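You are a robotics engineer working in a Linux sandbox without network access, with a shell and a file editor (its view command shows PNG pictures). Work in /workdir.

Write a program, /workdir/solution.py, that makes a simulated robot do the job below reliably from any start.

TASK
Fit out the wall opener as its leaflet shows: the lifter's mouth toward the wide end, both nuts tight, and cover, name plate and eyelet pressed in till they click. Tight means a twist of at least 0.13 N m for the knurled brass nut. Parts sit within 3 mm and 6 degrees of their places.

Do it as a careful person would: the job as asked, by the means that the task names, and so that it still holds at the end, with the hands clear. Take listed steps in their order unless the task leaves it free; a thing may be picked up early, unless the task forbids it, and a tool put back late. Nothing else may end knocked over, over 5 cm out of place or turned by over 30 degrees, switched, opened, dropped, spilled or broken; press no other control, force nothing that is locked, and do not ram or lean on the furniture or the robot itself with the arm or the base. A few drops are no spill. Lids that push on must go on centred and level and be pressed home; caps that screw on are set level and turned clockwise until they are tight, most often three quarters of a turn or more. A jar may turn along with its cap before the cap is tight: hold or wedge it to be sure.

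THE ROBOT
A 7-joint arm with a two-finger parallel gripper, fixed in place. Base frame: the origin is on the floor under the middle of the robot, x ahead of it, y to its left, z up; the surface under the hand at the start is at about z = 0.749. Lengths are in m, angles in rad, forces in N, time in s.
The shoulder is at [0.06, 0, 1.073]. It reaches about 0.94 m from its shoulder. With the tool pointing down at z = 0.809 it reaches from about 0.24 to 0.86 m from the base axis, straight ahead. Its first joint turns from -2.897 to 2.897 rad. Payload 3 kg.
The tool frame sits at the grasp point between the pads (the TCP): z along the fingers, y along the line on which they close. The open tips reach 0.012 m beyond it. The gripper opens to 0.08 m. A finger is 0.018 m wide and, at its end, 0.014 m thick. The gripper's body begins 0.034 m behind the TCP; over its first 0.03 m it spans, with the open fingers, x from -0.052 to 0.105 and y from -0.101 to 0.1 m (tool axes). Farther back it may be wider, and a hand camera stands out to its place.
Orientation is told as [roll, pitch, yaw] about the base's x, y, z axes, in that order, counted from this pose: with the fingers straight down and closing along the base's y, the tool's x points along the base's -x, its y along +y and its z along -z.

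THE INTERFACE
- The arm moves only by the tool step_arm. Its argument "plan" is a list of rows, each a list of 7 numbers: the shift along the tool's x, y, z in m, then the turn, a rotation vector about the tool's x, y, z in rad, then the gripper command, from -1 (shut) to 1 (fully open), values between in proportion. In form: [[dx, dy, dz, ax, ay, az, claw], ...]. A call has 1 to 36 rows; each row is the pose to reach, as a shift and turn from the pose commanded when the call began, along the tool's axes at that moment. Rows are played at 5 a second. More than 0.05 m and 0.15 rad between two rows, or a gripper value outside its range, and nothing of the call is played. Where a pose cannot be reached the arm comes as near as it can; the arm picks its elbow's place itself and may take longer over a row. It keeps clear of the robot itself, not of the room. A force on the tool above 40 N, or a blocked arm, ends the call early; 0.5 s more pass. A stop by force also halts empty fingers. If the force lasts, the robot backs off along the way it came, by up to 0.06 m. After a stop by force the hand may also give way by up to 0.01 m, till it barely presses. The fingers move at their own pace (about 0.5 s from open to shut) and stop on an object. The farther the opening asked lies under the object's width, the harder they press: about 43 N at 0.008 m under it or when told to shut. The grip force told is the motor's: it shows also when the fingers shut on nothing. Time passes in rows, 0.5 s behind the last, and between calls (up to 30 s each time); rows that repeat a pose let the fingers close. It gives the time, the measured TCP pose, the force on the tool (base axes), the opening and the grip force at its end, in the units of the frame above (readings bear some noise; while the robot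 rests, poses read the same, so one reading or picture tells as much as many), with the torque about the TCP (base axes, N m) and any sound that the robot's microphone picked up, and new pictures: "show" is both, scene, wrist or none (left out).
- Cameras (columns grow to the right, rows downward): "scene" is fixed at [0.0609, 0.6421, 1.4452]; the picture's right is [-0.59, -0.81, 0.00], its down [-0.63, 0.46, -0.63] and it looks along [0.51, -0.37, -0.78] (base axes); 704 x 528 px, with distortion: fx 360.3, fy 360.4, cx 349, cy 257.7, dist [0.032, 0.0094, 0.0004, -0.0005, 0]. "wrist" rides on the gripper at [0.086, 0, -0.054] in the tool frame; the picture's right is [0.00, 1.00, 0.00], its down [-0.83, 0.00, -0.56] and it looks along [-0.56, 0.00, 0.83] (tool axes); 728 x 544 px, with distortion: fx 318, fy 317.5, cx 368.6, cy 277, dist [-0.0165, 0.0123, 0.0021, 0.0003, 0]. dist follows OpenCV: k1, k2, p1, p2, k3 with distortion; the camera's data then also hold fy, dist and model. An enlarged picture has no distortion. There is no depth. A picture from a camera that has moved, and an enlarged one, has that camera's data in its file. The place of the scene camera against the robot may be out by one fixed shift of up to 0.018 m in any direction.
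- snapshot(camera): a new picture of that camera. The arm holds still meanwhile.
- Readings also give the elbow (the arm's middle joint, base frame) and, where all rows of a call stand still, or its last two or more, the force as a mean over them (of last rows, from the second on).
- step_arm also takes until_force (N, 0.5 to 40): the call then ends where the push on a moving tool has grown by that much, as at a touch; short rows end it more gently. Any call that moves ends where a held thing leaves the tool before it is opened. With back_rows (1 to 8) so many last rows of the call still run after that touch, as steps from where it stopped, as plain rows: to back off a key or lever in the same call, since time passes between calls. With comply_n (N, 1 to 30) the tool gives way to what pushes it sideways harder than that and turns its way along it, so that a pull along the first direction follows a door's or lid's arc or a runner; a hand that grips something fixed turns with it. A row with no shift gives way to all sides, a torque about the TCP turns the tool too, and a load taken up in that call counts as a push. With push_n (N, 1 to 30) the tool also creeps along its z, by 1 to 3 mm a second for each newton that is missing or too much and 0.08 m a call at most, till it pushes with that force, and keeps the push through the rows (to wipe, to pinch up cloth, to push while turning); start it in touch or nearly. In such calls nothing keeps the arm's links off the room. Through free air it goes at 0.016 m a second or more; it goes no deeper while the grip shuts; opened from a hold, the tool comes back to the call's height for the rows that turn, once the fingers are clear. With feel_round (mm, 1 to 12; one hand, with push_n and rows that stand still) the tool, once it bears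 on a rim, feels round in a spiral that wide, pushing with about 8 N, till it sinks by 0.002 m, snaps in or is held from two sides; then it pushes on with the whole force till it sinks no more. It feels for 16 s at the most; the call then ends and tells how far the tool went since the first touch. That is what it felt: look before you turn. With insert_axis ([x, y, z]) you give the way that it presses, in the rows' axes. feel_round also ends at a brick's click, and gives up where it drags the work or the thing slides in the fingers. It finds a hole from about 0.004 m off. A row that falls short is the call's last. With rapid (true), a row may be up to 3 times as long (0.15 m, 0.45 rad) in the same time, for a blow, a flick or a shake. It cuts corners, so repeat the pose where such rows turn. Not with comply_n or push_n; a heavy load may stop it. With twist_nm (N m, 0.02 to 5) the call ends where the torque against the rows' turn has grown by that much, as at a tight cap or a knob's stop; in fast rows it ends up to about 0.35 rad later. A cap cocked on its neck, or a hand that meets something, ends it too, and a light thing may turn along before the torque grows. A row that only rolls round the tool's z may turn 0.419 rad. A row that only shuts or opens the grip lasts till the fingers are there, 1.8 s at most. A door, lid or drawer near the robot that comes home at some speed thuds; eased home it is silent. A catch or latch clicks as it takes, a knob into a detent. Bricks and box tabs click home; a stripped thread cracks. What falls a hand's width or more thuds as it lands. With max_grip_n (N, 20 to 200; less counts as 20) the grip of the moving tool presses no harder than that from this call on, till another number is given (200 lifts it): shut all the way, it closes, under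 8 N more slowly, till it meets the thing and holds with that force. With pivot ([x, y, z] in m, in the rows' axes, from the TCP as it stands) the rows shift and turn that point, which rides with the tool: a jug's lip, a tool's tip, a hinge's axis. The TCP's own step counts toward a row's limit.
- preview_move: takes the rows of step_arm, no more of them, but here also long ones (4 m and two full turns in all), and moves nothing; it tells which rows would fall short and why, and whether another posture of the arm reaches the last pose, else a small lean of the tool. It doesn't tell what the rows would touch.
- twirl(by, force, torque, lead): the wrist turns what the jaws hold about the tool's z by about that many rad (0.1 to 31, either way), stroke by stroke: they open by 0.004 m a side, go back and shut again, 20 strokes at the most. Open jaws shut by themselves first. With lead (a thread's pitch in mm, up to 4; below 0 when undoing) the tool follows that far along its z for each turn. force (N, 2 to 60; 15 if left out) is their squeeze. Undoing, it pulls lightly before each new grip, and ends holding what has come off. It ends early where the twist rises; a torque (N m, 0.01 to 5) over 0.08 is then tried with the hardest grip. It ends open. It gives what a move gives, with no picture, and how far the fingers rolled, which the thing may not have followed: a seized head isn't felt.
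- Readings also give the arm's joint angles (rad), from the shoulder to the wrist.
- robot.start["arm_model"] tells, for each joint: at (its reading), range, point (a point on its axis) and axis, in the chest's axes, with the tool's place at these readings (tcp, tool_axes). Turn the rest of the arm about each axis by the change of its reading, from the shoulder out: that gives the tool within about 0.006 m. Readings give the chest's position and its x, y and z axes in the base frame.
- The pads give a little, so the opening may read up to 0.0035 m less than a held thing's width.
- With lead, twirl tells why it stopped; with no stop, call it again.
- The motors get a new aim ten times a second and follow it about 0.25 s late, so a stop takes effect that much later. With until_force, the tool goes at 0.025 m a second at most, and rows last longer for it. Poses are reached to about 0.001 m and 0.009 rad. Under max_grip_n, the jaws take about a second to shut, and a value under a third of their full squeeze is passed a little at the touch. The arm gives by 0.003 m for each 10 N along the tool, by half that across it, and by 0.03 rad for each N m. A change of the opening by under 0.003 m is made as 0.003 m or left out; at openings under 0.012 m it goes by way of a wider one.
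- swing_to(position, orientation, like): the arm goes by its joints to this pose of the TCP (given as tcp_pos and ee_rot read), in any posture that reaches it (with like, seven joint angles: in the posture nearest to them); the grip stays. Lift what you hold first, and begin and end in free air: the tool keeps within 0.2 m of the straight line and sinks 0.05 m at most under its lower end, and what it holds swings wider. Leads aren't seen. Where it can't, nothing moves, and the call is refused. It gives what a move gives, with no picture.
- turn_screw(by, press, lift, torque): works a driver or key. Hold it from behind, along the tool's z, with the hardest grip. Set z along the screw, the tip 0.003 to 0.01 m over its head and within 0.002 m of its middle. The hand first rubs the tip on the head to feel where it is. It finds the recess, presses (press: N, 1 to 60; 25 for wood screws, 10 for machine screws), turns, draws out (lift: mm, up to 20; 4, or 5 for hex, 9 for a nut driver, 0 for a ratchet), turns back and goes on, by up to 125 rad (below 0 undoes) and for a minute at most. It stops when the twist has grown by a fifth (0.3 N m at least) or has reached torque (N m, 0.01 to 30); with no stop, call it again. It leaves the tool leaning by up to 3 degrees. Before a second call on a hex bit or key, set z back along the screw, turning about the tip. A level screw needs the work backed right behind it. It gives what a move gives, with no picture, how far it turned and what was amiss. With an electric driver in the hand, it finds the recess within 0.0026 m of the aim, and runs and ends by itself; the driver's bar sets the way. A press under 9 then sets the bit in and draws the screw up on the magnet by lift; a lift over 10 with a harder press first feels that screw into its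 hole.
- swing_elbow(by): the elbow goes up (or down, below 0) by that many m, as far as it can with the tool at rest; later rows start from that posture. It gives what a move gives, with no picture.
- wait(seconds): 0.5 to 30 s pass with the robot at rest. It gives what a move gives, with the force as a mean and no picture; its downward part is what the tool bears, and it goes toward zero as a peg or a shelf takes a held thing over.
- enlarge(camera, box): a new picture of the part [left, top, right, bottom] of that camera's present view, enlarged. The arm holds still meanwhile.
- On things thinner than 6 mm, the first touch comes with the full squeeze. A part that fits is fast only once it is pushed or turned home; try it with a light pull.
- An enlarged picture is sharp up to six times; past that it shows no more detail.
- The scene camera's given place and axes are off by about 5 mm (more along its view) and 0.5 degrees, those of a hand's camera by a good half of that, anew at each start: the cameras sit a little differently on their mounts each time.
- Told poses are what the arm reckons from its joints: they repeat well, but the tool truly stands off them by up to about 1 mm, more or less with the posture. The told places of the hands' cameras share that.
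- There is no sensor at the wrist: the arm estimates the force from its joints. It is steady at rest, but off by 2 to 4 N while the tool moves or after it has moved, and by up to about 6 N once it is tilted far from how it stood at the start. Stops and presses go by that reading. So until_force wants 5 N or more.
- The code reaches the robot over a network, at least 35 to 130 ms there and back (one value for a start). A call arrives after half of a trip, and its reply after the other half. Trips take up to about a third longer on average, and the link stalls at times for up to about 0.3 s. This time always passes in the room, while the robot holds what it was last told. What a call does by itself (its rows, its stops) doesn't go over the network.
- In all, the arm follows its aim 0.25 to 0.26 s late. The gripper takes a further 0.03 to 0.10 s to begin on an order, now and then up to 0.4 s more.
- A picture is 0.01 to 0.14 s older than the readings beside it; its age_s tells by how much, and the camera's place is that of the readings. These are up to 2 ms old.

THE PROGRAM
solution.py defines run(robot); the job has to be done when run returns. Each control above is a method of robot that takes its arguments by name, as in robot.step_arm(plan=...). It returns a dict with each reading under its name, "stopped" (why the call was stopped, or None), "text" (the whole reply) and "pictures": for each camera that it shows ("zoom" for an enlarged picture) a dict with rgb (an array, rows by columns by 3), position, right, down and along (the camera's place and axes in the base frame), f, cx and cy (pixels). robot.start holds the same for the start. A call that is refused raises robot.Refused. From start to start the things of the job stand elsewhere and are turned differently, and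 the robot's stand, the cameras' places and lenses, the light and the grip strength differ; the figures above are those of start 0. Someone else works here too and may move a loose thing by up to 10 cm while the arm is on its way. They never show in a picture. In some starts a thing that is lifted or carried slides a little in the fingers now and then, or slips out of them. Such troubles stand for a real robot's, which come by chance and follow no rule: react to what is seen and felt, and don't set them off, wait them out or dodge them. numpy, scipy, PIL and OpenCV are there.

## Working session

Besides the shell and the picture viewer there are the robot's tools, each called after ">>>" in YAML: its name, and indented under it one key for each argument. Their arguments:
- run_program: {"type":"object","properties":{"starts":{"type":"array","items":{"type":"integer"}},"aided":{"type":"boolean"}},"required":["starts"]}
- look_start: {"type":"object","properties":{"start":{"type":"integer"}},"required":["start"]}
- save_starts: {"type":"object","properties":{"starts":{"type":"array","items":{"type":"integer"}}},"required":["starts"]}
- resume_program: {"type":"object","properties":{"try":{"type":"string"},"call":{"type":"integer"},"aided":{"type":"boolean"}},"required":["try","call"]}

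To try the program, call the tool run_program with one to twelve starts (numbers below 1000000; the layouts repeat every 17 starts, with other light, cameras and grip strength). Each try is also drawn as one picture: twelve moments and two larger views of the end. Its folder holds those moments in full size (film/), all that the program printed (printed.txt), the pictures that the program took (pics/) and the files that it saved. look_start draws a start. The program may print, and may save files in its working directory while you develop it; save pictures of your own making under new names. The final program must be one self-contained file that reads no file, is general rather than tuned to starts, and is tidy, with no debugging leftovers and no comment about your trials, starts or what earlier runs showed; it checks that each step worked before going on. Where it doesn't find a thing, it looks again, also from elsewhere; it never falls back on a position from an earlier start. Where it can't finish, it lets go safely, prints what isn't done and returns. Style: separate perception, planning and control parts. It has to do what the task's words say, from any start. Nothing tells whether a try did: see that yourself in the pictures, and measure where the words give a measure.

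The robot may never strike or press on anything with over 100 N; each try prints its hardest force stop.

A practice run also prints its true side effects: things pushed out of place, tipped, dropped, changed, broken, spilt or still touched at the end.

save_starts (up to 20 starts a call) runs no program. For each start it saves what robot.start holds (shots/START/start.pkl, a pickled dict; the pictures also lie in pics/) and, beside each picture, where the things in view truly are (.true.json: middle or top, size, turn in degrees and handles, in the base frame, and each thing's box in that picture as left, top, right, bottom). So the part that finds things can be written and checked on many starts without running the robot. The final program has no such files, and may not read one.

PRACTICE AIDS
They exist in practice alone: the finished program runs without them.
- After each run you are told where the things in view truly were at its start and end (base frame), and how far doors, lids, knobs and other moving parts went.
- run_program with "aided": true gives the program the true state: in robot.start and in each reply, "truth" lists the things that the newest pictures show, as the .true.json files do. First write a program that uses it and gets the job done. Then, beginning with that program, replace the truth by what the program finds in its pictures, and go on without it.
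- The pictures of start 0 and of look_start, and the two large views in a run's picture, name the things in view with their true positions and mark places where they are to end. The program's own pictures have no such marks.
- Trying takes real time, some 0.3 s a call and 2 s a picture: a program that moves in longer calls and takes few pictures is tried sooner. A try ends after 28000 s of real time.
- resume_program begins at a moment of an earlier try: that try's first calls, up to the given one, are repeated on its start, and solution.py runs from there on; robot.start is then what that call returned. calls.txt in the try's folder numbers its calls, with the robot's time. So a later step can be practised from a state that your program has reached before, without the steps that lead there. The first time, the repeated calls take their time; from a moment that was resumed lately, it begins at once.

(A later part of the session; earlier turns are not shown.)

```bash
cd /workdir && cat src/h_bench.py src/m_kinematics.py src/n_terrain.py
```

```text
class Bench:
    """What is known of the workplace: the plaque, the parts and whatever else stands about."""

    def __init__(self):
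        self.plaque = pose_of((0, 0, 0.77))
        self.colour = None
        self.standing = np.empty((0, 3))
        self.loose = []
        self.seated = []
        self.tops = {}
        self.doubtful = []

    def table(self):
        return self.plaque[2, 3] - PLAQUE_HEIGHT

    def fitted(self):
        """The (shape, pose) pairs of the parts that are on the plaque."""
        return [(seat.kind.shape, seat.pose(self.plaque, seat.home)) for seat in self.seated]

    def guess_plaque(self, views):
        """Take the plaque's rough pose from the view that shows it best."""
        plane, yaws = pose_of((0, 0, self.plaque[2, 3])), np.arange(0, 360, 4) * DEG
        matches = [scan(view, PLAQUE.rims, plane, (-0.1, 1.0, -0.95, 0.95), 3 * MM, yaws) for view in views]
        log('guess', [(round(float(a), 2), b[:3, 3].round(3).tolist(), round(yaw_of(b) / DEG)) for a, b in matches])  #DEV
        self.plaque = max(matches, key=lambda match: match[0])[1]

    def measure_plaque(self, views, pivot):
        """Find the plaque's pose from overhead views, and with it how the camera is turned about a pivot
        in its own frame. Returns that correction to the camera's pose, or None if the plaque is not found."""
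        def correction(values):
            return pose_of(pivot) @ twist_pose(np.r_[0, 0, 0, values[6:]]) @ pose_of(-pivot)

        nearest = min(views, key=lambda view: flat_distance(view.pose, self.plaque))
        poses = [self.plaque @ pose_of(yaw=yaw) for yaw in np.arange(-6, 7) * DEG]
        pose, _ = search_pose(nearest, PLAQUE, poses, shift_grid(np.eye(3)[:2], [0.07] * 2, 2 * MM), 2 * MM)
        values, support = fit_edges(
            views, PLAQUE, lambda values, view: inverse(view.pose @ correction(values)) @ pose @ twist_pose(values),
            [5 * MM] * 3 + [0, 0, 0.03] + [AIM_ERROR] * 3, np.array([6, 4, 3, 2, 1.5, 1.2, 1]) * MM)
        log('plaque', (pose @ twist_pose(values))[:3, 3].round(4), round(yaw_of(pose @ twist_pose(values)) / DEG, 2), (values[6:] / DEG).round(2), round(support, 2))  #DEV
        if support < 0.45:
            return None
        self.plaque = pose @ twist_pose(values)
        return correction(values)

    def follow_plaque(self, view, blocker):
        """Measure the plaque again from close by, as it has some play in its jig; tells whether it is there."""
        view.blockers.append(blocker)
        pose, support = fit_pose([view], PLAQUE, self.plaque, [1.5 * MM, 1.5 * MM, 0.3 * MM, 0, 0, 0.005],
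                                 np.r_[3 * MM, 2 * MM, FINE_REACHES])
        view.blockers.pop()
        log('follow', (twist_of(inverse(self.plaque) @ pose) * 1e3).round(2), round(support, 2))  #DEV
        if support > 0.3:
            self.plaque = pose
        return support > 0.3

    def note_parts(self, view):
        """Bring the loose parts up to date with an overhead view; returns those seen in it."""
        colour = bench_colour(view, self.plaque)
        self.colour = self.colour if colour is None else colour
        kinds = dict.fromkeys(seat.kind for seat in LEAFLET if seat not in self.seated)
        seen = [sighting for sighting in find_parts(view, self.plaque, kinds, self.colour)
                if all(flat_distance(sighting.pose, pose) > 12 * MM for _, pose in self.fitted())]
        log('seen', [(s.kind.name, s.pose[:3, 3].round(3).tolist(), round(float(s.score), 2)) for s in seen])  #DEV
        self.loose = seen + [old for old in self.loose if not in_full_view(view, old)
                             and not any(overlap(old, new) for new in seen)]
        return seen

    def forget(self, sighting):
        self.loose = [other for other in self.loose if other is not sighting]

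    def accept(self, kind, match, least):
        """Match all kinds of this one's colour; returns the sighting if it wins with a good enough score."""
        found = [match(rival) for rival in KINDS if rival.colour == kind.colour]
        log('confirm', [(s.kind.name, s.pose[:3, 3].round(4).tolist(), round(yaw_of(s.pose) / DEG), round(tilt_of(s.pose) / DEG), round(float(s.edges), 2), round(float(s.colour), 2)) for s in found])  #DEV
        best = max(found, key=lambda sighting: sighting.close_score)
        keep('confirm', kind=best.kind.name, pose=best.pose, score=best.score, plaque=self.plaque)  #DEV
        if self.is_fitted(kind, best.middle):
            return None
        if best.close_score < least:
            near = (np.abs(apply(inverse(self.plaque), best.middle)[:2]) < (0.2, 0.28)).all()
            self.doubtful += [best] * bool(near and best.tumbled and best.colour > 0.75)
            return None
        self.loose = [best] + [other for other in self.loose if not overlap(other, best)]
        return best if best.kind is kind else None

    def confirm(self, view, sighting, span, least):
        """The part as a close view shows it near an earlier sighting, or None if it is not there."""
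        place = sighting.pose[:3, 3]
        self.forget(sighting)
        return self.accept(sighting.kind, lambda kind: match_part(view, kind, place, span, 0.8 * MM, self.colour), least)

    def suspects(self, view, kind, point):
        """Places near a point where a view shows something of a part's colour, the nearest first."""
        places = [place for place in colour_places(view, self.plaque, kind, self.colour)
                  if np.linalg.norm(place - point) < 0.2 and not self.is_fitted(kind, place)]
        return sorted(places, key=lambda place: np.linalg.norm(place - point))

    def identify(self, views, seat, middle, least):
        """The part for a seat, however it lies near a point, or None if it is not there to be taken."""
        keep('study', kind=seat.kind.name, middle=middle, count=len(views), plaque=self.plaque, colour=self.colour, seated=[s.name for s in self.seated])  #DEV
        sighting = self.accept(seat.kind, lambda kind: find_tumbled(views, kind, middle, self.colour), least)
        if sighting is None or self.is_inside(seat, sighting.pose):
            return None
        if not seat.kind.shows_top and sighting.pose[:3, 2] @ self.tops.get(seat.kind, UP) < 0:
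            sighting.pose = sighting.pose @ pose_of(2 * seat.kind.middle, roll=np.pi)
        x, y, z = sighting.pose[:3, 3]
        ground = ground_height(self.plaque, (x, y, z))
        if tilt_of(sighting.pose) < 5 * DEG and abs(z - ground) < 3.5 * MM:
            sighting.pose, sighting.tumbled = pose_of((x, y, ground), yaw_of(sighting.pose)), False
        return sighting

    def note_left(self, kind, pose):
        """Note that a part left the fingers at this pose: where to look for it, and which way its top faced.
        One that was left nearly on edge and falls over is taken to have fallen top up."""
        self.loose.append(Sighting(kind, pose_of((*apply(pose, kind.middle)[:2], self.table()), yaw_of(pose))))
        self.tops[kind] = pose[:3, 2] + 0.35 * UP

    def find_at(self, view, seat):
        """The pose of the part in a seat, as a close view shows it, or None if the seat is empty."""
        sighting = find_seated(view, seat, self.plaque, self.colour)
        keep('seated', seat=seat.name, pose=sighting.pose, score=sighting.score, plaque=self.plaque)  #DEV
        return sighting.pose if sighting.score > LIKELY else None

    def height(self, pose):
        """How high a pose is over the plaque's top."""
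        return pose[2, 3] - self.plaque[2, 3]

    def is_fitted(self, kind, point):
        """Whether something of a kind's colour at this point is a part that is already on the plaque."""
        return any(flat_distance(pose_of(point), seat.pose(self.plaque, 0)) < 17 * MM
                   for seat in self.seated if seat.kind.colour == kind.colour)

    def is_inside(self, seat, pose):
        """Whether a part has entered its seat, so that pulling at it might lift the plaque."""
        return (flat_distance(pose, seat.pose(self.plaque, 0)) < 4 * MM and tilt_of(pose) < 6 * DEG
                and self.height(pose) < seat.mouth - 1 * MM)

    def is_home(self, seat, pose):
        return self.height(pose) < seat.home + 2.5 * MM and tilt_of(pose) < 4 * DEG

    def note_standing(self, shots, sightings):
        """Map what is neither the jig nor a part, from groups of overhead views side by side."""
        points = np.vstack([standing_points(views, self.table()) for views in shots])
        points = without_ghosts(points, sum(shots, []), self.colour)
        local = apply(inverse(self.plaque), points)
        known = (np.abs(local[:, :2]) < (np.abs(JIG_OUTLINE).max(0) + 12) * MM).all(1)
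        for sighting in sightings:
            known |= np.linalg.norm(points[:, :2] - sighting.pose[:2, 3], axis=1) < sighting.kind.radius + 10 * MM
        self.standing = points[~known | (points[:, 2] > self.table() + 60 * MM)]

    def terrain(self, target=None):
        """The height map. Of the part that is to be taken, it holds no more than the bare shape of a tumbled one."""
        things = [(shape, pose, 1 * MM) for shape, pose in self.fitted()]
        things += [(other.kind.shape, other.pose, 2 * MM) for other in self.loose
                   if other is not target and (other.tumbled or other.pose[2, 3] < self.table() + 5 * MM)]
        standing = self.standing
        if target is not None:
            offsets = standing - target.middle
            standing = standing[np.linalg.norm(offsets, axis=1) > target.kind.radius + 8 * MM]
            things += [(target.kind.shape, target.pose, 0.0)] * target.tumbled
        return Terrain(self.plaque, standing, things)

# ======================================================================================
# Planning
# ======================================================================================

# Hand poses have their origin at the TCP, z up along the fingers and the camera on the -x side.
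TOOL_IN_HAND = np.diag([-1.0, 1.0, -1.0, 1.0])


class Kinematics:
    """The arm's geometry, from the model that the robot gives of itself."""

    JOINT_MARGIN = 0.1

    def __init__(self, start):
        model = start["arm_model"]
        chest = np.eye(4)
        chest[:3, :3], chest[:3, 3] = np.transpose(start["chest axes"]), start["chest position"]
        self.angles = np.array(model["at"])
        self.limits = np.array(model["range"])
        self.points = apply(chest, model["point"])
        self.axes = unit(np.array(model["axis"]) @ chest[:3, :3].T)
        tool = np.eye(4)
        tool[:3, :3] = Rotation.from_matrix(np.transpose(model["tool_axes"])).as_matrix()
        tool[:3, 3] = model["tcp"]
        self.hand = chest @ tool @ TOOL_IN_HAND
        self.shoulder, elbow, wrist = self.points[[1, 3, 5]]
        self.length = np.linalg.norm(elbow - self.shoulder) + np.linalg.norm(wrist - elbow)
        x, y, self.wrist_height = apply(inverse(self.hand), wrist)
        self.wrist_offset = np.hypot(x, y)

    def azimuth(self, pose):
        return np.arctan2(*(pose[:3, 3] - self.shoulder)[1::-1])

    def winding(self, pose):
        """The hand's yaw against the arm's direction, within the last joint's one turn."""
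        middle = -self.limits[6].mean()
        return middle + wrap(yaw_of(pose) - self.azimuth(pose) - middle)

    def wrist(self, pose):
        """The place of the wrist joint, which stands off the hand's axis toward the shoulder."""
        on_axis = apply(pose, (0, 0, self.wrist_height))
        back = self.shoulder - on_axis
        return on_axis + self.wrist_offset * unit(back - (back @ pose[:3, 2]) * pose[:3, 2])

    def slack(self, pose):
        """How far the arm is from being fully stretched at a hand pose."""
        return self.length - np.linalg.norm(self.wrist(pose) - self.shoulder)

    def forward(self, angles):
        """The hand's pose and the Jacobian at these joint angles."""
        motion, points, axes = np.eye(4), [], []
        for point, axis, turn in zip(self.points, self.axes, angles - self.angles):
            points.append(apply(motion, point))
            axes.append(motion[:3, :3] @ axis)
            joint = np.eye(4)
            joint[:3, :3] = cv2.Rodrigues(axis * turn)[0]
            joint[:3, 3] = point - joint[:3, :3] @ point
            motion = motion @ joint
        pose = motion @ self.hand
        return pose, np.c_[np.cross(axes, pose[:3, 3] - np.array(points)), axes].T

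    def solve(self, pose, angles, fixed):
        """Joint angles for a hand pose, from a guess in which one joint stays as it is, or None."""
        angles, moving = np.array(angles, float), np.arange(7) != fixed
        for _ in range(30):
            reached, jacobian = self.forward(angles)
            error = np.r_[pose[:3, 3] - reached[:3, 3],
                          cv2.Rodrigues(pose[:3, :3] @ reached[:3, :3].T)[0].ravel()]
            if np.abs(error).max() < 1e-3:
                return angles
            slopes = jacobian[:, moving]
            step = np.linalg.solve(slopes.T @ slopes + 1e-4 * np.eye(6), slopes.T @ error)
            angles[moving] += step / max(1, np.abs(step).max() / 0.5)
        return None

    def posture(self, pose, swivel=False):
        """Elbow-up joint angles for a hand pose, well inside their ranges, or None. With `swivel`
        the elbow may lean aside where the last joint alone cannot turn the hand far enough."""
        low, high = (self.limits + [self.JOINT_MARGIN, -self.JOINT_MARGIN]).T
        angles = self.solve(pose, [self.azimuth(pose), 0.5, 0, 1.7, 0, 0.9, -self.winding(pose)], 2)
        if angles is not None:
            angles[6] = (low[6] + high[6]) / 2 + wrap(angles[6] - (low[6] + high[6]) / 2)
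            if swivel and not low[6] < angles[6] < high[6]:
                angles[6] = np.clip(angles[6], low[6], high[6])
                angles = self.solve(pose, angles, 6)
        return angles if angles is not None and (low <= angles).all() and (angles <= high).all() else None

    def turn(self, start, last_joint, goal):
        """The change of yaw from start to goal, the way round that the last joint allows."""
        turn = wrap(yaw_of(goal) - yaw_of(start))
        if abs(turn) < 0.3:
            return turn
        posture = self.posture(goal, swivel=True)
        wound = last_joint - (-self.winding(goal) if posture is None else posture[6])
        return turn + 2 * np.pi * round((wound + self.azimuth(goal) - self.azimuth(start) - turn) / (2 * np.pi))


def path(start, goal, turn, step, turn_step=0.13):
    """Poses on the straight way to the goal, with the yaw changing by `turn` on the way."""
    yaw = yaw_of(start)
    lean = pose_of(yaw=-yaw)[:3, :3] @ start[:3, :3]
    change = Rotation.from_matrix(lean.T @ pose_of(yaw=-yaw - turn)[:3, :3] @ goal[:3, :3]).as_rotvec()
    shift = goal[:3, 3] - start[:3, 3]
    count = int(np.ceil(max(1, np.linalg.norm(shift) / step, (abs(turn) + np.linalg.norm(change)) / turn_step)))
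    poses = []
    for share in np.arange(1, count + 1) / count:
        pose = pose_of(start[:3, 3] + share * shift, yaw + share * turn)
        pose[:3, :3] = pose[:3, :3] @ lean @ Rotation.from_rotvec(share * change).as_matrix()
        poses.append(pose)
    return poses


def box_points(xs, ys, zs, spacing):
    """Points all over the faces of a box, in mm."""
    steps = [np.linspace(low, high, int(np.ceil(abs(high - low) / spacing)) + 1) for low, high in (xs, ys, zs)]
    points = np.array(list(itertools.product(*steps)))
    return points[np.isin(points[:, 0], xs) | np.isin(points[:, 1], ys) | np.isin(points[:, 2], zs)]


def ground_points(radii):
    """Points all over a level ellipse about the origin."""
    points = box_points((-1, 1), (-1, 1), (0, 0), 0.1)
    return points[np.linalg.norm(points, axis=1) <= 1] * radii


TIP_LENGTH, TIP_HALF_WIDTH = 12.2 * MM, 9 * MM
HAND_BOXES = [((-21, 21), (-103, 103), (35, 60)), ((-26, 26), (-104, 104), (60, 85)),
              ((-32, 32), (-107, 107), (85, 130)), ((29, 53), (-17, 17), (47, 85)),
              ((-102, -74), (-14, 14), (52, 87)), ((-111, -30), (-14, 14), (61, 104)),
              ((-46, 46), (-46, 46), (115, 240)), ((-37, 37), (-95, -46), (115, 152))]


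@functools.cache
def hand_points(opening, room):
    """Points on the hand at an opening, with some room around the fingers and more around the rest."""
    inner, extra = opening / MM / 2, room / MM
    boxes = [((-wide - extra, wide + extra), (side * inner, side * (inner + thick + extra)), heights, spacing)
             for side in (-1, 1) for wide, thick, heights, spacing in (
                 (9, 14, (-12.2, 6), 2), (10, 21, (6, 15), 5), (11, 28, (15, 35), 5))]
    grown = (2 + 4 * extra) * np.array([-1, 1])
    boxes += [(*(np.array(box) + grown), 9) for box in HAND_BOXES]
    points = np.vstack([box_points(*box) for box in boxes])
    return points[(points[:, 2] > -12) | (np.abs(points[:, 0]) <= 9)] * MM


class Terrain:
    """A map of how high things stand around the plaque, each grown by its uncertainty."""

    GRAIN, SPAN = 0.5 * MM, 0.6

    def __init__(self, plaque, standing, things):
        """`standing` are points on unknown things; `things` are (shape, pose, margin)."""
        self.origin = plaque[:2, 3] - self.SPAN
        self.table = plaque[2, 3] - PLAQUE_HEIGHT
        self.heights = np.full([round(2 * self.SPAN / self.GRAIN)] * 2, self.table, np.float32)
        for outline, height in ((JIG_OUTLINE, JIG_HEIGHT), (PLAQUE_OUTLINE, PLAQUE_HEIGHT)):
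            cells = self.cells(apply(plaque, at_height(outline, 0) * MM))
            cv2.fillPoly(self.heights, [cells], self.table + height)
            cv2.polylines(self.heights, [cells], True, self.table + height, round(2 * MM / self.GRAIN))
        for point in standing[standing[:, 2].argsort()]:
            cv2.circle(self.heights, self.cells(point).tolist(), round(3 * MM / self.GRAIN), point[2] + 3 * MM, -1)
        for shape, pose, margin in [(PLAQUE, plaque, 1.5 * MM), *things]:
            for solid in shape.solids:
                self.add(solid, pose, margin)

    def cells(self, points):
        return np.clip(np.round((points[..., :2] - self.origin) / self.GRAIN), 0,
                       len(self.heights) - 1).astype(np.int32)

    def add(self, solid, pose, margin):
        corners = apply(pose, solid.corners)
        (x0, y0), (x1, y1) = self.cells(np.array([corners.min(0) - margin, corners.max(0) + margin]))
        places = self.origin + self.GRAIN * np.dstack(np.meshgrid(np.arange(x0, x1 + 1), np.arange(y0, y1 + 1)))
        planes = solid.planes @ inverse(pose)
        rise = np.where(np.abs(planes[:, 2]) < 1e-6, 1e-6, planes[:, 2])
        levels = -(places @ planes[:, :2].T + planes[:, 3]) / rise
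        top, bottom = levels[..., rise > 0].min(2), levels[..., rise < 0].max(2)
        disc = cv2.getStructuringElement(cv2.MORPH_ELLIPSE, [2 * round(margin / self.GRAIN) + 1] * 2)
        patch = self.heights[y0:y1 + 1, x0:x1 + 1]
        np.maximum(patch, cv2.dilate(np.float32(np.where(top > bottom, top, 0)), disc), out=patch)

    def spares(self, points):
        """How far each point could sink before it meets something; below 0 if it does."""
        cells = self.cells(points)
        return points[:, 2] - self.heights[cells[:, 1], cells[:, 0]]

    def spare(self, points):
        return self.spares(points).min()
```

```bash
cd /workdir && cat src/o_planner.py src/p_arm.py
```

```text
@dataclass(frozen=True)
class Grip:
    """How the fingers take a part: the width between them and the height of their tips over its
    underside; the hand's yaw and the TCP's place on the part; how unwelcome this grip is; how much
    wider the fingers open; and the range of leans in which it is fit to seat the part."""
    width: float
    tips: float
    yaw: float = 0.0
    x: float = 0.0
    y: float = 0.0
    cost: float = 0.0
    play: float = 11 * MM
    leans: tuple = (-16 * DEG, 45 * DEG)

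    def hand(self, lean):
        """The hand's pose in the part's frame, leaning about the line on which the fingers close."""
        height = self.tips + TIP_LENGTH * np.cos(lean) + TIP_HALF_WIDTH * abs(np.sin(lean))
        return pose_of((self.x, self.y, height), self.yaw, lean)

    @property
    def opening(self):
        return self.width + self.play


def with_narrow(*grips):
    """The grips, and each again with the fingers barely open, for cramped places."""
    return [*grips, *(replace(grip, play=5 * MM, cost=grip.cost + 1.5) for grip in grips)]


NO_SEATING = (np.inf, -np.inf)
GRIPS = {
    MAGNET: with_narrow(Grip(25 * MM, 2.5 * MM)),
    COVER: with_narrow(Grip(39.8 * MM, 7.5 * MM)),
    PLATE: with_narrow(*[Grip(26 * MM, 7.5 * MM, yaw, y=y * MM, cost=(y / 9) ** 2)
                         for yaw in (-np.pi / 2, np.pi / 2) for y in (0, -9, 9, -16, 16)],
                       *[Grip(60 * MM, 7.5 * MM, yaw, x=x * MM, cost=0.8 + abs(x - 3) / 4)
                         for yaw in (0, np.pi) for x in (3, -2, 9)]),
    EYELET: with_narrow(Grip(24 * MM, 9.5 * MM)),
    LIFTER: with_narrow(*[Grip(40 * MM, 7.5 * MM, yaw, x=x * MM, cost=abs(x - 2) / 4)
                          for yaw in (0, np.pi) for x in (2, -5, 9)],
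                        *[Grip(30 * MM, 6.3 * MM, yaw, 1.7 * MM, y * MM, 3 + abs(y) / 9, leans=NO_SEATING)
                          for yaw in (-np.pi / 2, np.pi / 2) for y in (0, -8, 8)]),
    NUT: with_narrow(Grip(20.6 * MM, 2.5 * MM)),
}
TURNING_GRIP = Grip(20.6 * MM, 7.5 * MM)
LEANS = np.array([0, 8, -8, 15, -15, 22, -22, 29, -29, 36, 43]) * DEG
RIGHTING_LEANS = np.r_[LEANS, np.array([-33, 50]) * DEG]
STROKE_OPENING = 27 * MM


@dataclass
class Transfer:
    """Hand poses that take a part and that hold it at its goal."""
    grip: Grip
    pick: np.ndarray
    place: np.ndarray
    cost: float


@dataclass
class Stroke:
    """A clockwise turn of the hand about a nut, from the hand pose `start`."""
    start: np.ndarray
    angle: float
    cost: float


class Planner:
    """Chooses grips and routes that the arm can reach and that keep the hand off everything."""

    LEAST_SLACK, EASY_SLACK = 5 * MM, 35 * MM
    REGRIP_COST = 2.5
    HEADROOM = 12 * MM
    WRIST = 0.07 * unit(box_points((-1, 1), (-1, 1), (-1, 1), 0.4))

    def __init__(self, kinematics, terrain):
        self.kinematics, self.terrain = kinematics, terrain

    def spare(self, pose, opening, room=0.0):
        hand = apply(pose, hand_points(round(opening, 3), room))
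        return self.terrain.spare(np.vstack([hand, self.kinematics.wrist(pose) + self.WRIST]))

    def cost(self, pose, opening):
        """How unwelcome a hand pose is; infinite if it is out of reach or meets something."""
        slack = self.kinematics.slack(pose)
        if slack < self.LEAST_SLACK:
            return np.inf
        strain = max(0.0, self.EASY_SLACK - slack) / 0.01
        for room, cramp in ((0.0, np.inf), (1.2 * MM, 4.0), (3 * MM, 1.0)):
            if self.spare(pose, opening, room) < 0:
                return strain + cramp
        return strain

    def holds(self, kind, pose, grip, lean):
        """The (cost, hand pose) pairs that can hold a part at a pose."""
        yaws = np.arange(0, 360, 6) * DEG if kind.is_round else [0.0]
        hands = [pose @ pose_of(yaw=yaw) @ grip.hand(lean) for yaw in yaws]
        costs = [self.cost(hand, grip.opening) for hand in hands]
        return [(cost, hand) for cost, hand in zip(costs, hands) if np.isfinite(cost)]

    def holder(self, kind, pose):
        """A function of grip and lean that lists the holds of a part at a pose."""
        return functools.cache(functools.partial(self.holds, kind, pose))

    def seater(self, seat, plaque):
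        """A function of grip and lean that lists the holds from which a part can be seated."""
        goal = seat.pose(plaque, seat.mouth if seat.kind is MAGNET else seat.home)
        strokes = functools.cache(functools.partial(self.strokes, goal))

        @functools.cache
        def places(grip, lean):
            if not grip.leans[0] <= lean <= grip.leans[1]:
                return []
            if seat.kind is NUT:
                return [(stroke.cost, stroke.start) for stroke in strokes(lean)]
            return self.holds(seat.kind, goal, grip, lean)

        return places

    def transfer(self, kind, picks, places):
        """The best grip and lean with a hold among the picks and one among the places."""
        winding, posture = self.kinematics.winding, self.kinematics.posture
        ways = [(grip.cost + abs(lean) / (12 * DEG), grip, lean) for grip in GRIPS[kind] for lean in LEANS]
        best = Transfer(None, None, None, np.inf)
        for awkward, grip, lean in sorted(ways, key=lambda way: way[0]):
            if awkward >= best.cost or not picks(grip, lean):
                continue
            options = [(cost + self.strain(pick), pick) for cost, pick in
                       sorted(picks(grip, lean), key=lambda hold: hold[0] + 0.1 * abs(winding(hold[1]) - 1))[:12]]
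            cost1, pick = min(options, key=lambda option: option[0])
            ranked = sorted(((awkward + cost1 + cost2 + 0.2 * abs(winding(pick) - winding(place)), place)
                             for cost2, place in places(grip, lean)), key=lambda option: option[0])
            for cost, place in ranked:
                if cost < best.cost and posture(place) is not None:
                    best = Transfer(grip, pick, place, cost)
        return best

    def strain(self, pose):
        """What it costs the arm to take up a hand pose: more with the elbow aside."""
        if self.kinematics.posture(pose) is not None:
            return 0.0
        return np.inf if self.kinematics.posture(pose, swivel=True) is None else 1.5

    def free_spots(self, kind, plaque, near, count):
        """Poses on the bench in front of the jig where a part fits, at the nearest few places."""
        ground = ground_points(np.abs(kind.corners).max(0) + 14 * MM)
        places = [plaque @ pose_of((x, y, -PLAQUE_HEIGHT)) for x in np.arange(-0.18, 0.17, 0.03)
                  for y in (-0.135, -0.17, -0.205, -0.24)]
        yaws = [0.0] if kind.is_round else np.arange(0, 360, 45) * DEG
        free = ([place @ pose_of(yaw=yaw) for yaw in yaws
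                 if self.terrain.spare(apply(place @ pose_of(yaw=yaw), ground)) > -MM]
                for place in sorted(places, key=lambda place: flat_distance(place, near)))
        return sum(itertools.islice(filter(None, free), count), [])

    def next_transfer(self, seat, plaque, source):
        """How to take a part to its seat or, where that is far harder, to a spot for a new grip.
        Tells whether the transfer ends at the seat; it has no grip if there is no way at all."""
        kind = seat.kind
        picks, seatings = self.holder(kind, source), self.seater(seat, plaque)
        best = direct = self.transfer(kind, picks, seatings)
        least = direct.cost - self.REGRIP_COST
        for spot in self.free_spots(kind, plaque, source, 4) if least > 0 else []:
            there = self.holder(kind, spot)
            onward = self.transfer(kind, there, seatings).cost
            if onward < least:
                first = self.transfer(kind, picks, there)
                if first.cost + onward < least:
                    best, least = first, first.cost + onward - 0.3
        return best, best is direct

    def strokes(self, nut, lean, step=2 * DEG):
        """The strokes by which the open hand can turn about a nut at this pose."""
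        hand = TURNING_GRIP.hand(lean)
        low, high = self.kinematics.limits[6]
        yaws = self.kinematics.azimuth(nut) - np.arange(low + 0.2, high - 0.2, step)
        poses = [pose_of(nut[:3, 3], yaw) @ hand for yaw in yaws]
        slacks = [self.kinematics.slack(pose) for pose in poses]
        free = [slack > 2 * self.LEAST_SLACK and self.spare(pose, STROKE_OPENING) >= 0
                for pose, slack in zip(poses, slacks)]

        def cramped(k):
            posture = self.kinematics.posture(poses[k])
            return posture is None or abs(posture[6] + self.kinematics.winding(poses[k])) > np.pi / 2

        strokes = []
        for run in [list(run) for is_free, run in itertools.groupby(range(len(poses)), free.__getitem__) if is_free]:
            for _ in range(2):
                run = list(itertools.dropwhile(cramped, run))[::-1]
            run = run[:round(70 * DEG / step) + 1]
            if len(run) * step > 16 * DEG:
                angle = (len(run) - 1) * step
                strain = max(0.0, self.EASY_SLACK - min(slacks[k] for k in run)) / 0.02
                strokes.append(Stroke(poses[run[0]], angle, max(0.0, 180 * DEG / angle - 3) + strain))
        return strokes

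    def free_turn(self, hand, nut):
        """How far the hand can turn clockwise about a nut and then open."""
        poses = {angle: turned_about(nut, -angle, hand) for angle in np.arange(0, 72, 4) * DEG}
        return max([0.0] + [angle for angle, pose in poses.items() if self.allows(pose, STROKE_OPENING)])

    def allows(self, hand, opening):
        return np.isfinite(self.cost(hand, opening)) and self.kinematics.posture(hand) is not None

    def easiest(self, hands, opening):
        """Of (cost, hand pose) pairs, the pose that is the easiest to take up, or None."""
        ranked = sorted(((cost + self.cost(hand, opening) + 0.1 * abs(self.kinematics.winding(hand) - 1), hand)
                         for cost, hand in hands), key=lambda option: option[0])
        return next((hand for _, hand in ranked if self.allows(hand, opening)), None)

    def fingertips_at(self, point):
        """The hand pose with the shut fingers' tips at a point, or None."""
        return self.easiest([(abs(lean) / (12 * DEG), pose_of(point, yaw, lean)
                              @ pose_of((-np.sign(lean) * TIP_HALF_WIDTH, 0, TIP_LENGTH)))
                             for yaw in np.arange(0, 360, 15) * DEG for lean in LEANS], 0.0)

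    def fingertips_on(self, seat, plaque):
        """The hand pose with the shut fingers' tips on top of a seated part, or None."""
        top = seat.pose(plaque, max(seat.home + seat.kind.height, 2 * MM))
        return self.fingertips_at(apply(top, (5 * MM if seat.kind is LIFTER else 0, 0, 0)))

    def way_out(self, kind, plaque, point):
        """A level shift that takes a part at a point away from the plaque, to ground as free as can be."""
        side = np.sign(apply(inverse(plaque), point)[1]) * plaque[:3, 1]
        shifts = [0.055 * pose_of(yaw=turn * DEG)[:3, :3] @ side for turn in (0, -25, 25, -50, 50, -70, 70)]
        ground = ground_points(kind.radius + 14 * MM) + (*point[:2], self.terrain.table)
        return min(shifts, key=lambda shift: (self.terrain.spares(ground + shift) < -MM).sum())

    def parking(self, kind, plaque, hand, held, opening):
        """A hand pose near `hand` that stands the held part on the bench, as upright as can be, or None."""
        yaws = np.arange(0, 360, 20) * DEG if kind.is_round else [0.0]
        spots = [spot @ pose_of(yaw=yaw) for spot in self.free_spots(kind, plaque, hand, 4) for yaw in yaws]
        winding = self.kinematics.winding
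        ways = itertools.product(RIGHTING_LEANS, np.array([0, 2.5, 5]) * MM)
        for lean, fall in sorted(ways, key=lambda way: max(tilt_of(pose_of(pitch=way[0]) @ held) - 20 * DEG, 0)
                                 + 0.1 * tilt_of(pose_of(pitch=way[0]) @ held) + way[1] * DEG / MM):
            part = pose_of(pitch=lean) @ held
            lowest = apply(part, kind.corners)[:, 2].min() - fall
            foot = pose_of((*apply(part, kind.middle)[:2], lowest), yaw_of(part))
            hands = [spot @ inverse(foot) @ pose_of(pitch=lean) for spot in spots]
            place = self.easiest([(abs(winding(other) - winding(hand)), other) for other in hands], opening)
            if place is not None:
                return place
        return None

    def righting(self, kind, plaque, pose):
        """How to take a tumbled part and stand it on the bench as upright as can be."""
        ways = []
        for grip, yaw in itertools.product(GRIPS[kind], np.arange(0, 360, 8) * DEG if kind.is_round else [0.0]):
            waist = pose @ pose_of((grip.x, grip.y, kind.waist), grip.yaw + yaw)
            roll = np.arcsin(waist[2, 1])
            for lean in RIGHTING_LEANS if abs(roll) < 22 * DEG else []:
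                hand = pose_of(waist[:3, 3], yaw_of(waist), roll=roll) @ pose_of(pitch=lean)
                after = min((pose_of(pitch=other) @ inverse(hand) @ pose for other in RIGHTING_LEANS), key=tilt_of)
                awkward = (grip.cost + np.ptp(apply(after, kind.corners)[:, 2]) / (15 * MM)
                           + (4 * max(tilt_of(after), 18 * DEG) + abs(roll) + 0.2 * abs(lean)) / (6 * DEG))
                for (depth, shallow), aside in itertools.product(((7, 0.0), (4, 0.5), (2, 2.0)), (0, -6, 6)):
                    ways.append((awkward + shallow + abs(aside) / 6, grip,
                                 hand @ pose_of((aside * MM, 0, TIP_LENGTH - depth * MM))))
        best = Transfer(None, None, None, np.inf)
        for awkward, grip, pick in sorted(ways, key=lambda way: way[0]):
            if awkward >= best.cost:
                break
            cost = awkward + self.cost(raised(pick, -0.5 * MM), grip.opening)
            if cost < best.cost and self.kinematics.posture(pick) is not None:
                best = Transfer(grip, pick, None, cost)
        if best.grip is not None:
            best.place = self.parking(kind, plaque, best.pick, inverse(best.pick) @ pose, best.grip.opening)
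        return best

    def best_stroke(self, nut):
        options = [(stroke.cost + abs(lean) / (12 * DEG), stroke)
                   for lean in LEANS for stroke in self.strokes(nut, lean)]
        return min(options, key=lambda option: option[0])[1] if options else None

    def route(self, start, goal, turn, opening, load):
        """Poses from above the start to above the goal, as low as is clear for the hand and for `load`,
        points in the hand's frame. The hand turns on the way, or at a place where the arm has the reach."""
        level = max(start[2, 3], goal[2, 3])
        start, goal = raised(start, level - start[2, 3]), raised(goal, level - goal[2, 3])
        inward = unit((self.kinematics.shoulder - goal[:3, 3]) * [1, 1, 0])
        ways = [(0.0, [(start, goal, turn)])]
        for share, detour in ((0.0, 0.0), (0.3, 0.0), (0.7, 0.0), (1.0, 0.0), (1.0, 0.06), (1.0, 0.13)):
            place = start[:3, 3] + share * (goal[:3, 3] - start[:3, 3]) + detour * inward
            before, after = (shifted(pose, place - pose[:3, 3]) for pose in (start, goal))
            ways.append((detour, [(start, before, 0.0), (before, after, turn), (after, goal, 0.0)]))
        options = []
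        for detour, legs in ways:
            poses = [start] + [pose for leg in legs for pose in path(*leg, 8 * MM, 0.06)]
            spare = min(min(self.spare(pose, opening, 1.2 * MM), self.terrain.spare(apply(pose, load)))
                        for pose in poses)
            lift = max(0.0, self.HEADROOM - spare)
            short = max(0.0, 8 * MM - min(self.kinematics.slack(raised(pose, lift)) for pose in poses))
            rows = [start] + [pose for leg in legs for pose in [*path(*leg, 0.025), leg[1]]]
            options.append((lift + 20 * short + detour / 2 + 0.1 * MM * len(poses),
                            [raised(pose, lift) for pose in rows]))
        return min(options, key=lambda option: option[0])[1]


# ======================================================================================
# Control
# ======================================================================================

class Setback(Exception):
    """A step did not work as planned, and may be tried again."""


class Arm:
    """Moves the hand through poses in the base frame and keeps its latest reading."""

    MOST_ROWS = 36

    def __init__(self, robot):
        self.robot = robot
        self.kinematics = Kinematics(robot.start)
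        self.clicked = False
        self.note(robot.start)
        self.aim, self.opening = self.pose, self.gap

    def note(self, reading):
        roll, pitch, yaw = reading["ee_rot"]
        self.pose = pose_of(reading["tcp_pos"], yaw, pitch, roll)
        self.last_joint = reading["joint angles"][6]
        self.gap, self.squeeze = reading["finger_gap"], reading["grip_force"]
        self.clicked |= any(sound in str(reading.get("heard")) for sound in ("snap", "click"))
        self.stopped = reading.get("stopped") or ""

    def play(self, poses, openings=None, **options):
        """Go through the poses; tells whether the last one was reached without a stop."""
        openings = openings or [self.opening] * len(poses)
        rows = list(zip(poses, np.clip(2 * np.array(openings) / FULL_OPENING - 1, -1, 1).tolist()))
        self.opening = openings[-1]
        for first in range(0, len(rows), self.MOST_ROWS):
            batch = rows[first:first + self.MOST_ROWS]
            origin = inverse(self.aim @ TOOL_IN_HAND)
            plan = [[*twist_of(origin @ pose @ TOOL_IN_HAND).tolist(), claw] for pose, claw in batch]
            try:
                reading = self.robot.step_arm(plan=plan, **options)
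            except self.robot.Refused as refusal:
                raise Setback(f"a move was refused: {refusal}") from refusal
            self.note(reading)
            if any("out of reach" in key for key in reading) and distance(self.pose, batch[-1][0]) > 4 * MM:
                self.stopped = self.stopped or "out of reach"
            self.aim = self.pose if self.stopped else batch[-1][0]
            if self.stopped:
                return False
        return True

    def turn_to(self, goal):
        return self.kinematics.turn(self.pose, self.last_joint, goal)

    def move(self, goal, step=0.03):
        """Go straight to a pose through free air, making up for half of the arm's present miss."""
        self.aim = self.aim @ twist_pose(twist_of(inverse(self.aim) @ self.pose) / 2)
        return self.play(path(self.aim, goal, self.turn_to(goal), step) + [goal])

    def rise(self, height, step=0.02, **options):
        """Go straight up, or down if the height is below zero."""
        start, goal = self.aim, raised(self.aim, height)
        reached = self.play(path(start, goal, 0.0, step) + [goal], **options)
        if not reached:
            self.aim = raised(start, self.pose[2, 3] - start[2, 3])
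        return reached

    def push(self, depth, force):
        """Go down by the depth at most; tells whether something pushed back with this force."""
        return not self.rise(-depth, (2 if force < 20 else 1) * MM, until_force=force)

    def bear_down(self, poses, force, **options):
        """Go through the poses, rising or sinking so as to push straight down with this force."""
        down = -(self.aim @ TOOL_IN_HAND)[2, :3]
        self.play(poses, push_n=force, insert_axis=down.tolist(), **options)
        self.aim = self.pose

    def feel_round(self, force):
        """Bear down and feel round for a hole; tells whether one was felt."""
        self.bear_down([self.aim] * 3, force, feel_round=3)
        return "sank" in self.stopped

    def turn_about(self, axis, angle, **options):
        """Turn clockwise about a nut's axis and sink with its thread; returns how far it turned."""
        start = self.aim
        angles = np.linspace(0, angle, int(angle / 0.14) + 2)[1:]
        self.play([raised(turned_about(axis, -turn, start), -NUT_PITCH * turn / (2 * np.pi))
                   for turn in angles], **options)
        return wrap(yaw_of(start) - yaw_of(self.aim))

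    def regrip(self, goal, axis, squeeze):
        """Open, turn back about a nut's axis to the goal and shut again with this squeeze."""
        angle = wrap(yaw_of(goal) - yaw_of(self.aim))
        back = [turned_about(axis, -turn, goal) for turn in np.linspace(angle, 0, int(abs(angle) / 0.14) + 2)]
        return self.play([self.aim] + back + [goal] * 2, [STROKE_OPENING] * (len(back) + 1) + [0.0] * 2,
                         max_grip_n=squeeze)

    def relax(self):
        """Stop bearing down on what is under the hand."""
        if self.pose[2, 3] - self.aim[2, 3] > 1 * MM:
            self.rise(self.pose[2, 3] - self.aim[2, 3])

    def set_opening(self, opening):
        self.play([self.aim] * 2, [opening] * 2, max_grip_n=200)

    def swing(self, goal):
        """Go by the joints to a pose in free air, ending with the elbow up."""
        posture = self.kinematics.posture(goal, swivel=True)
        if posture is None:
            return False
        try:
            self.note(self.robot.swing_to(
                position=goal[:3, 3].tolist(), like=posture.tolist(),
                orientation=Rotation.from_matrix(goal[:3, :3]).as_euler("xyz").tolist()))
        except self.robot.Refused:
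            return False
        self.aim = self.pose if self.stopped else goal
        return not self.stopped
```

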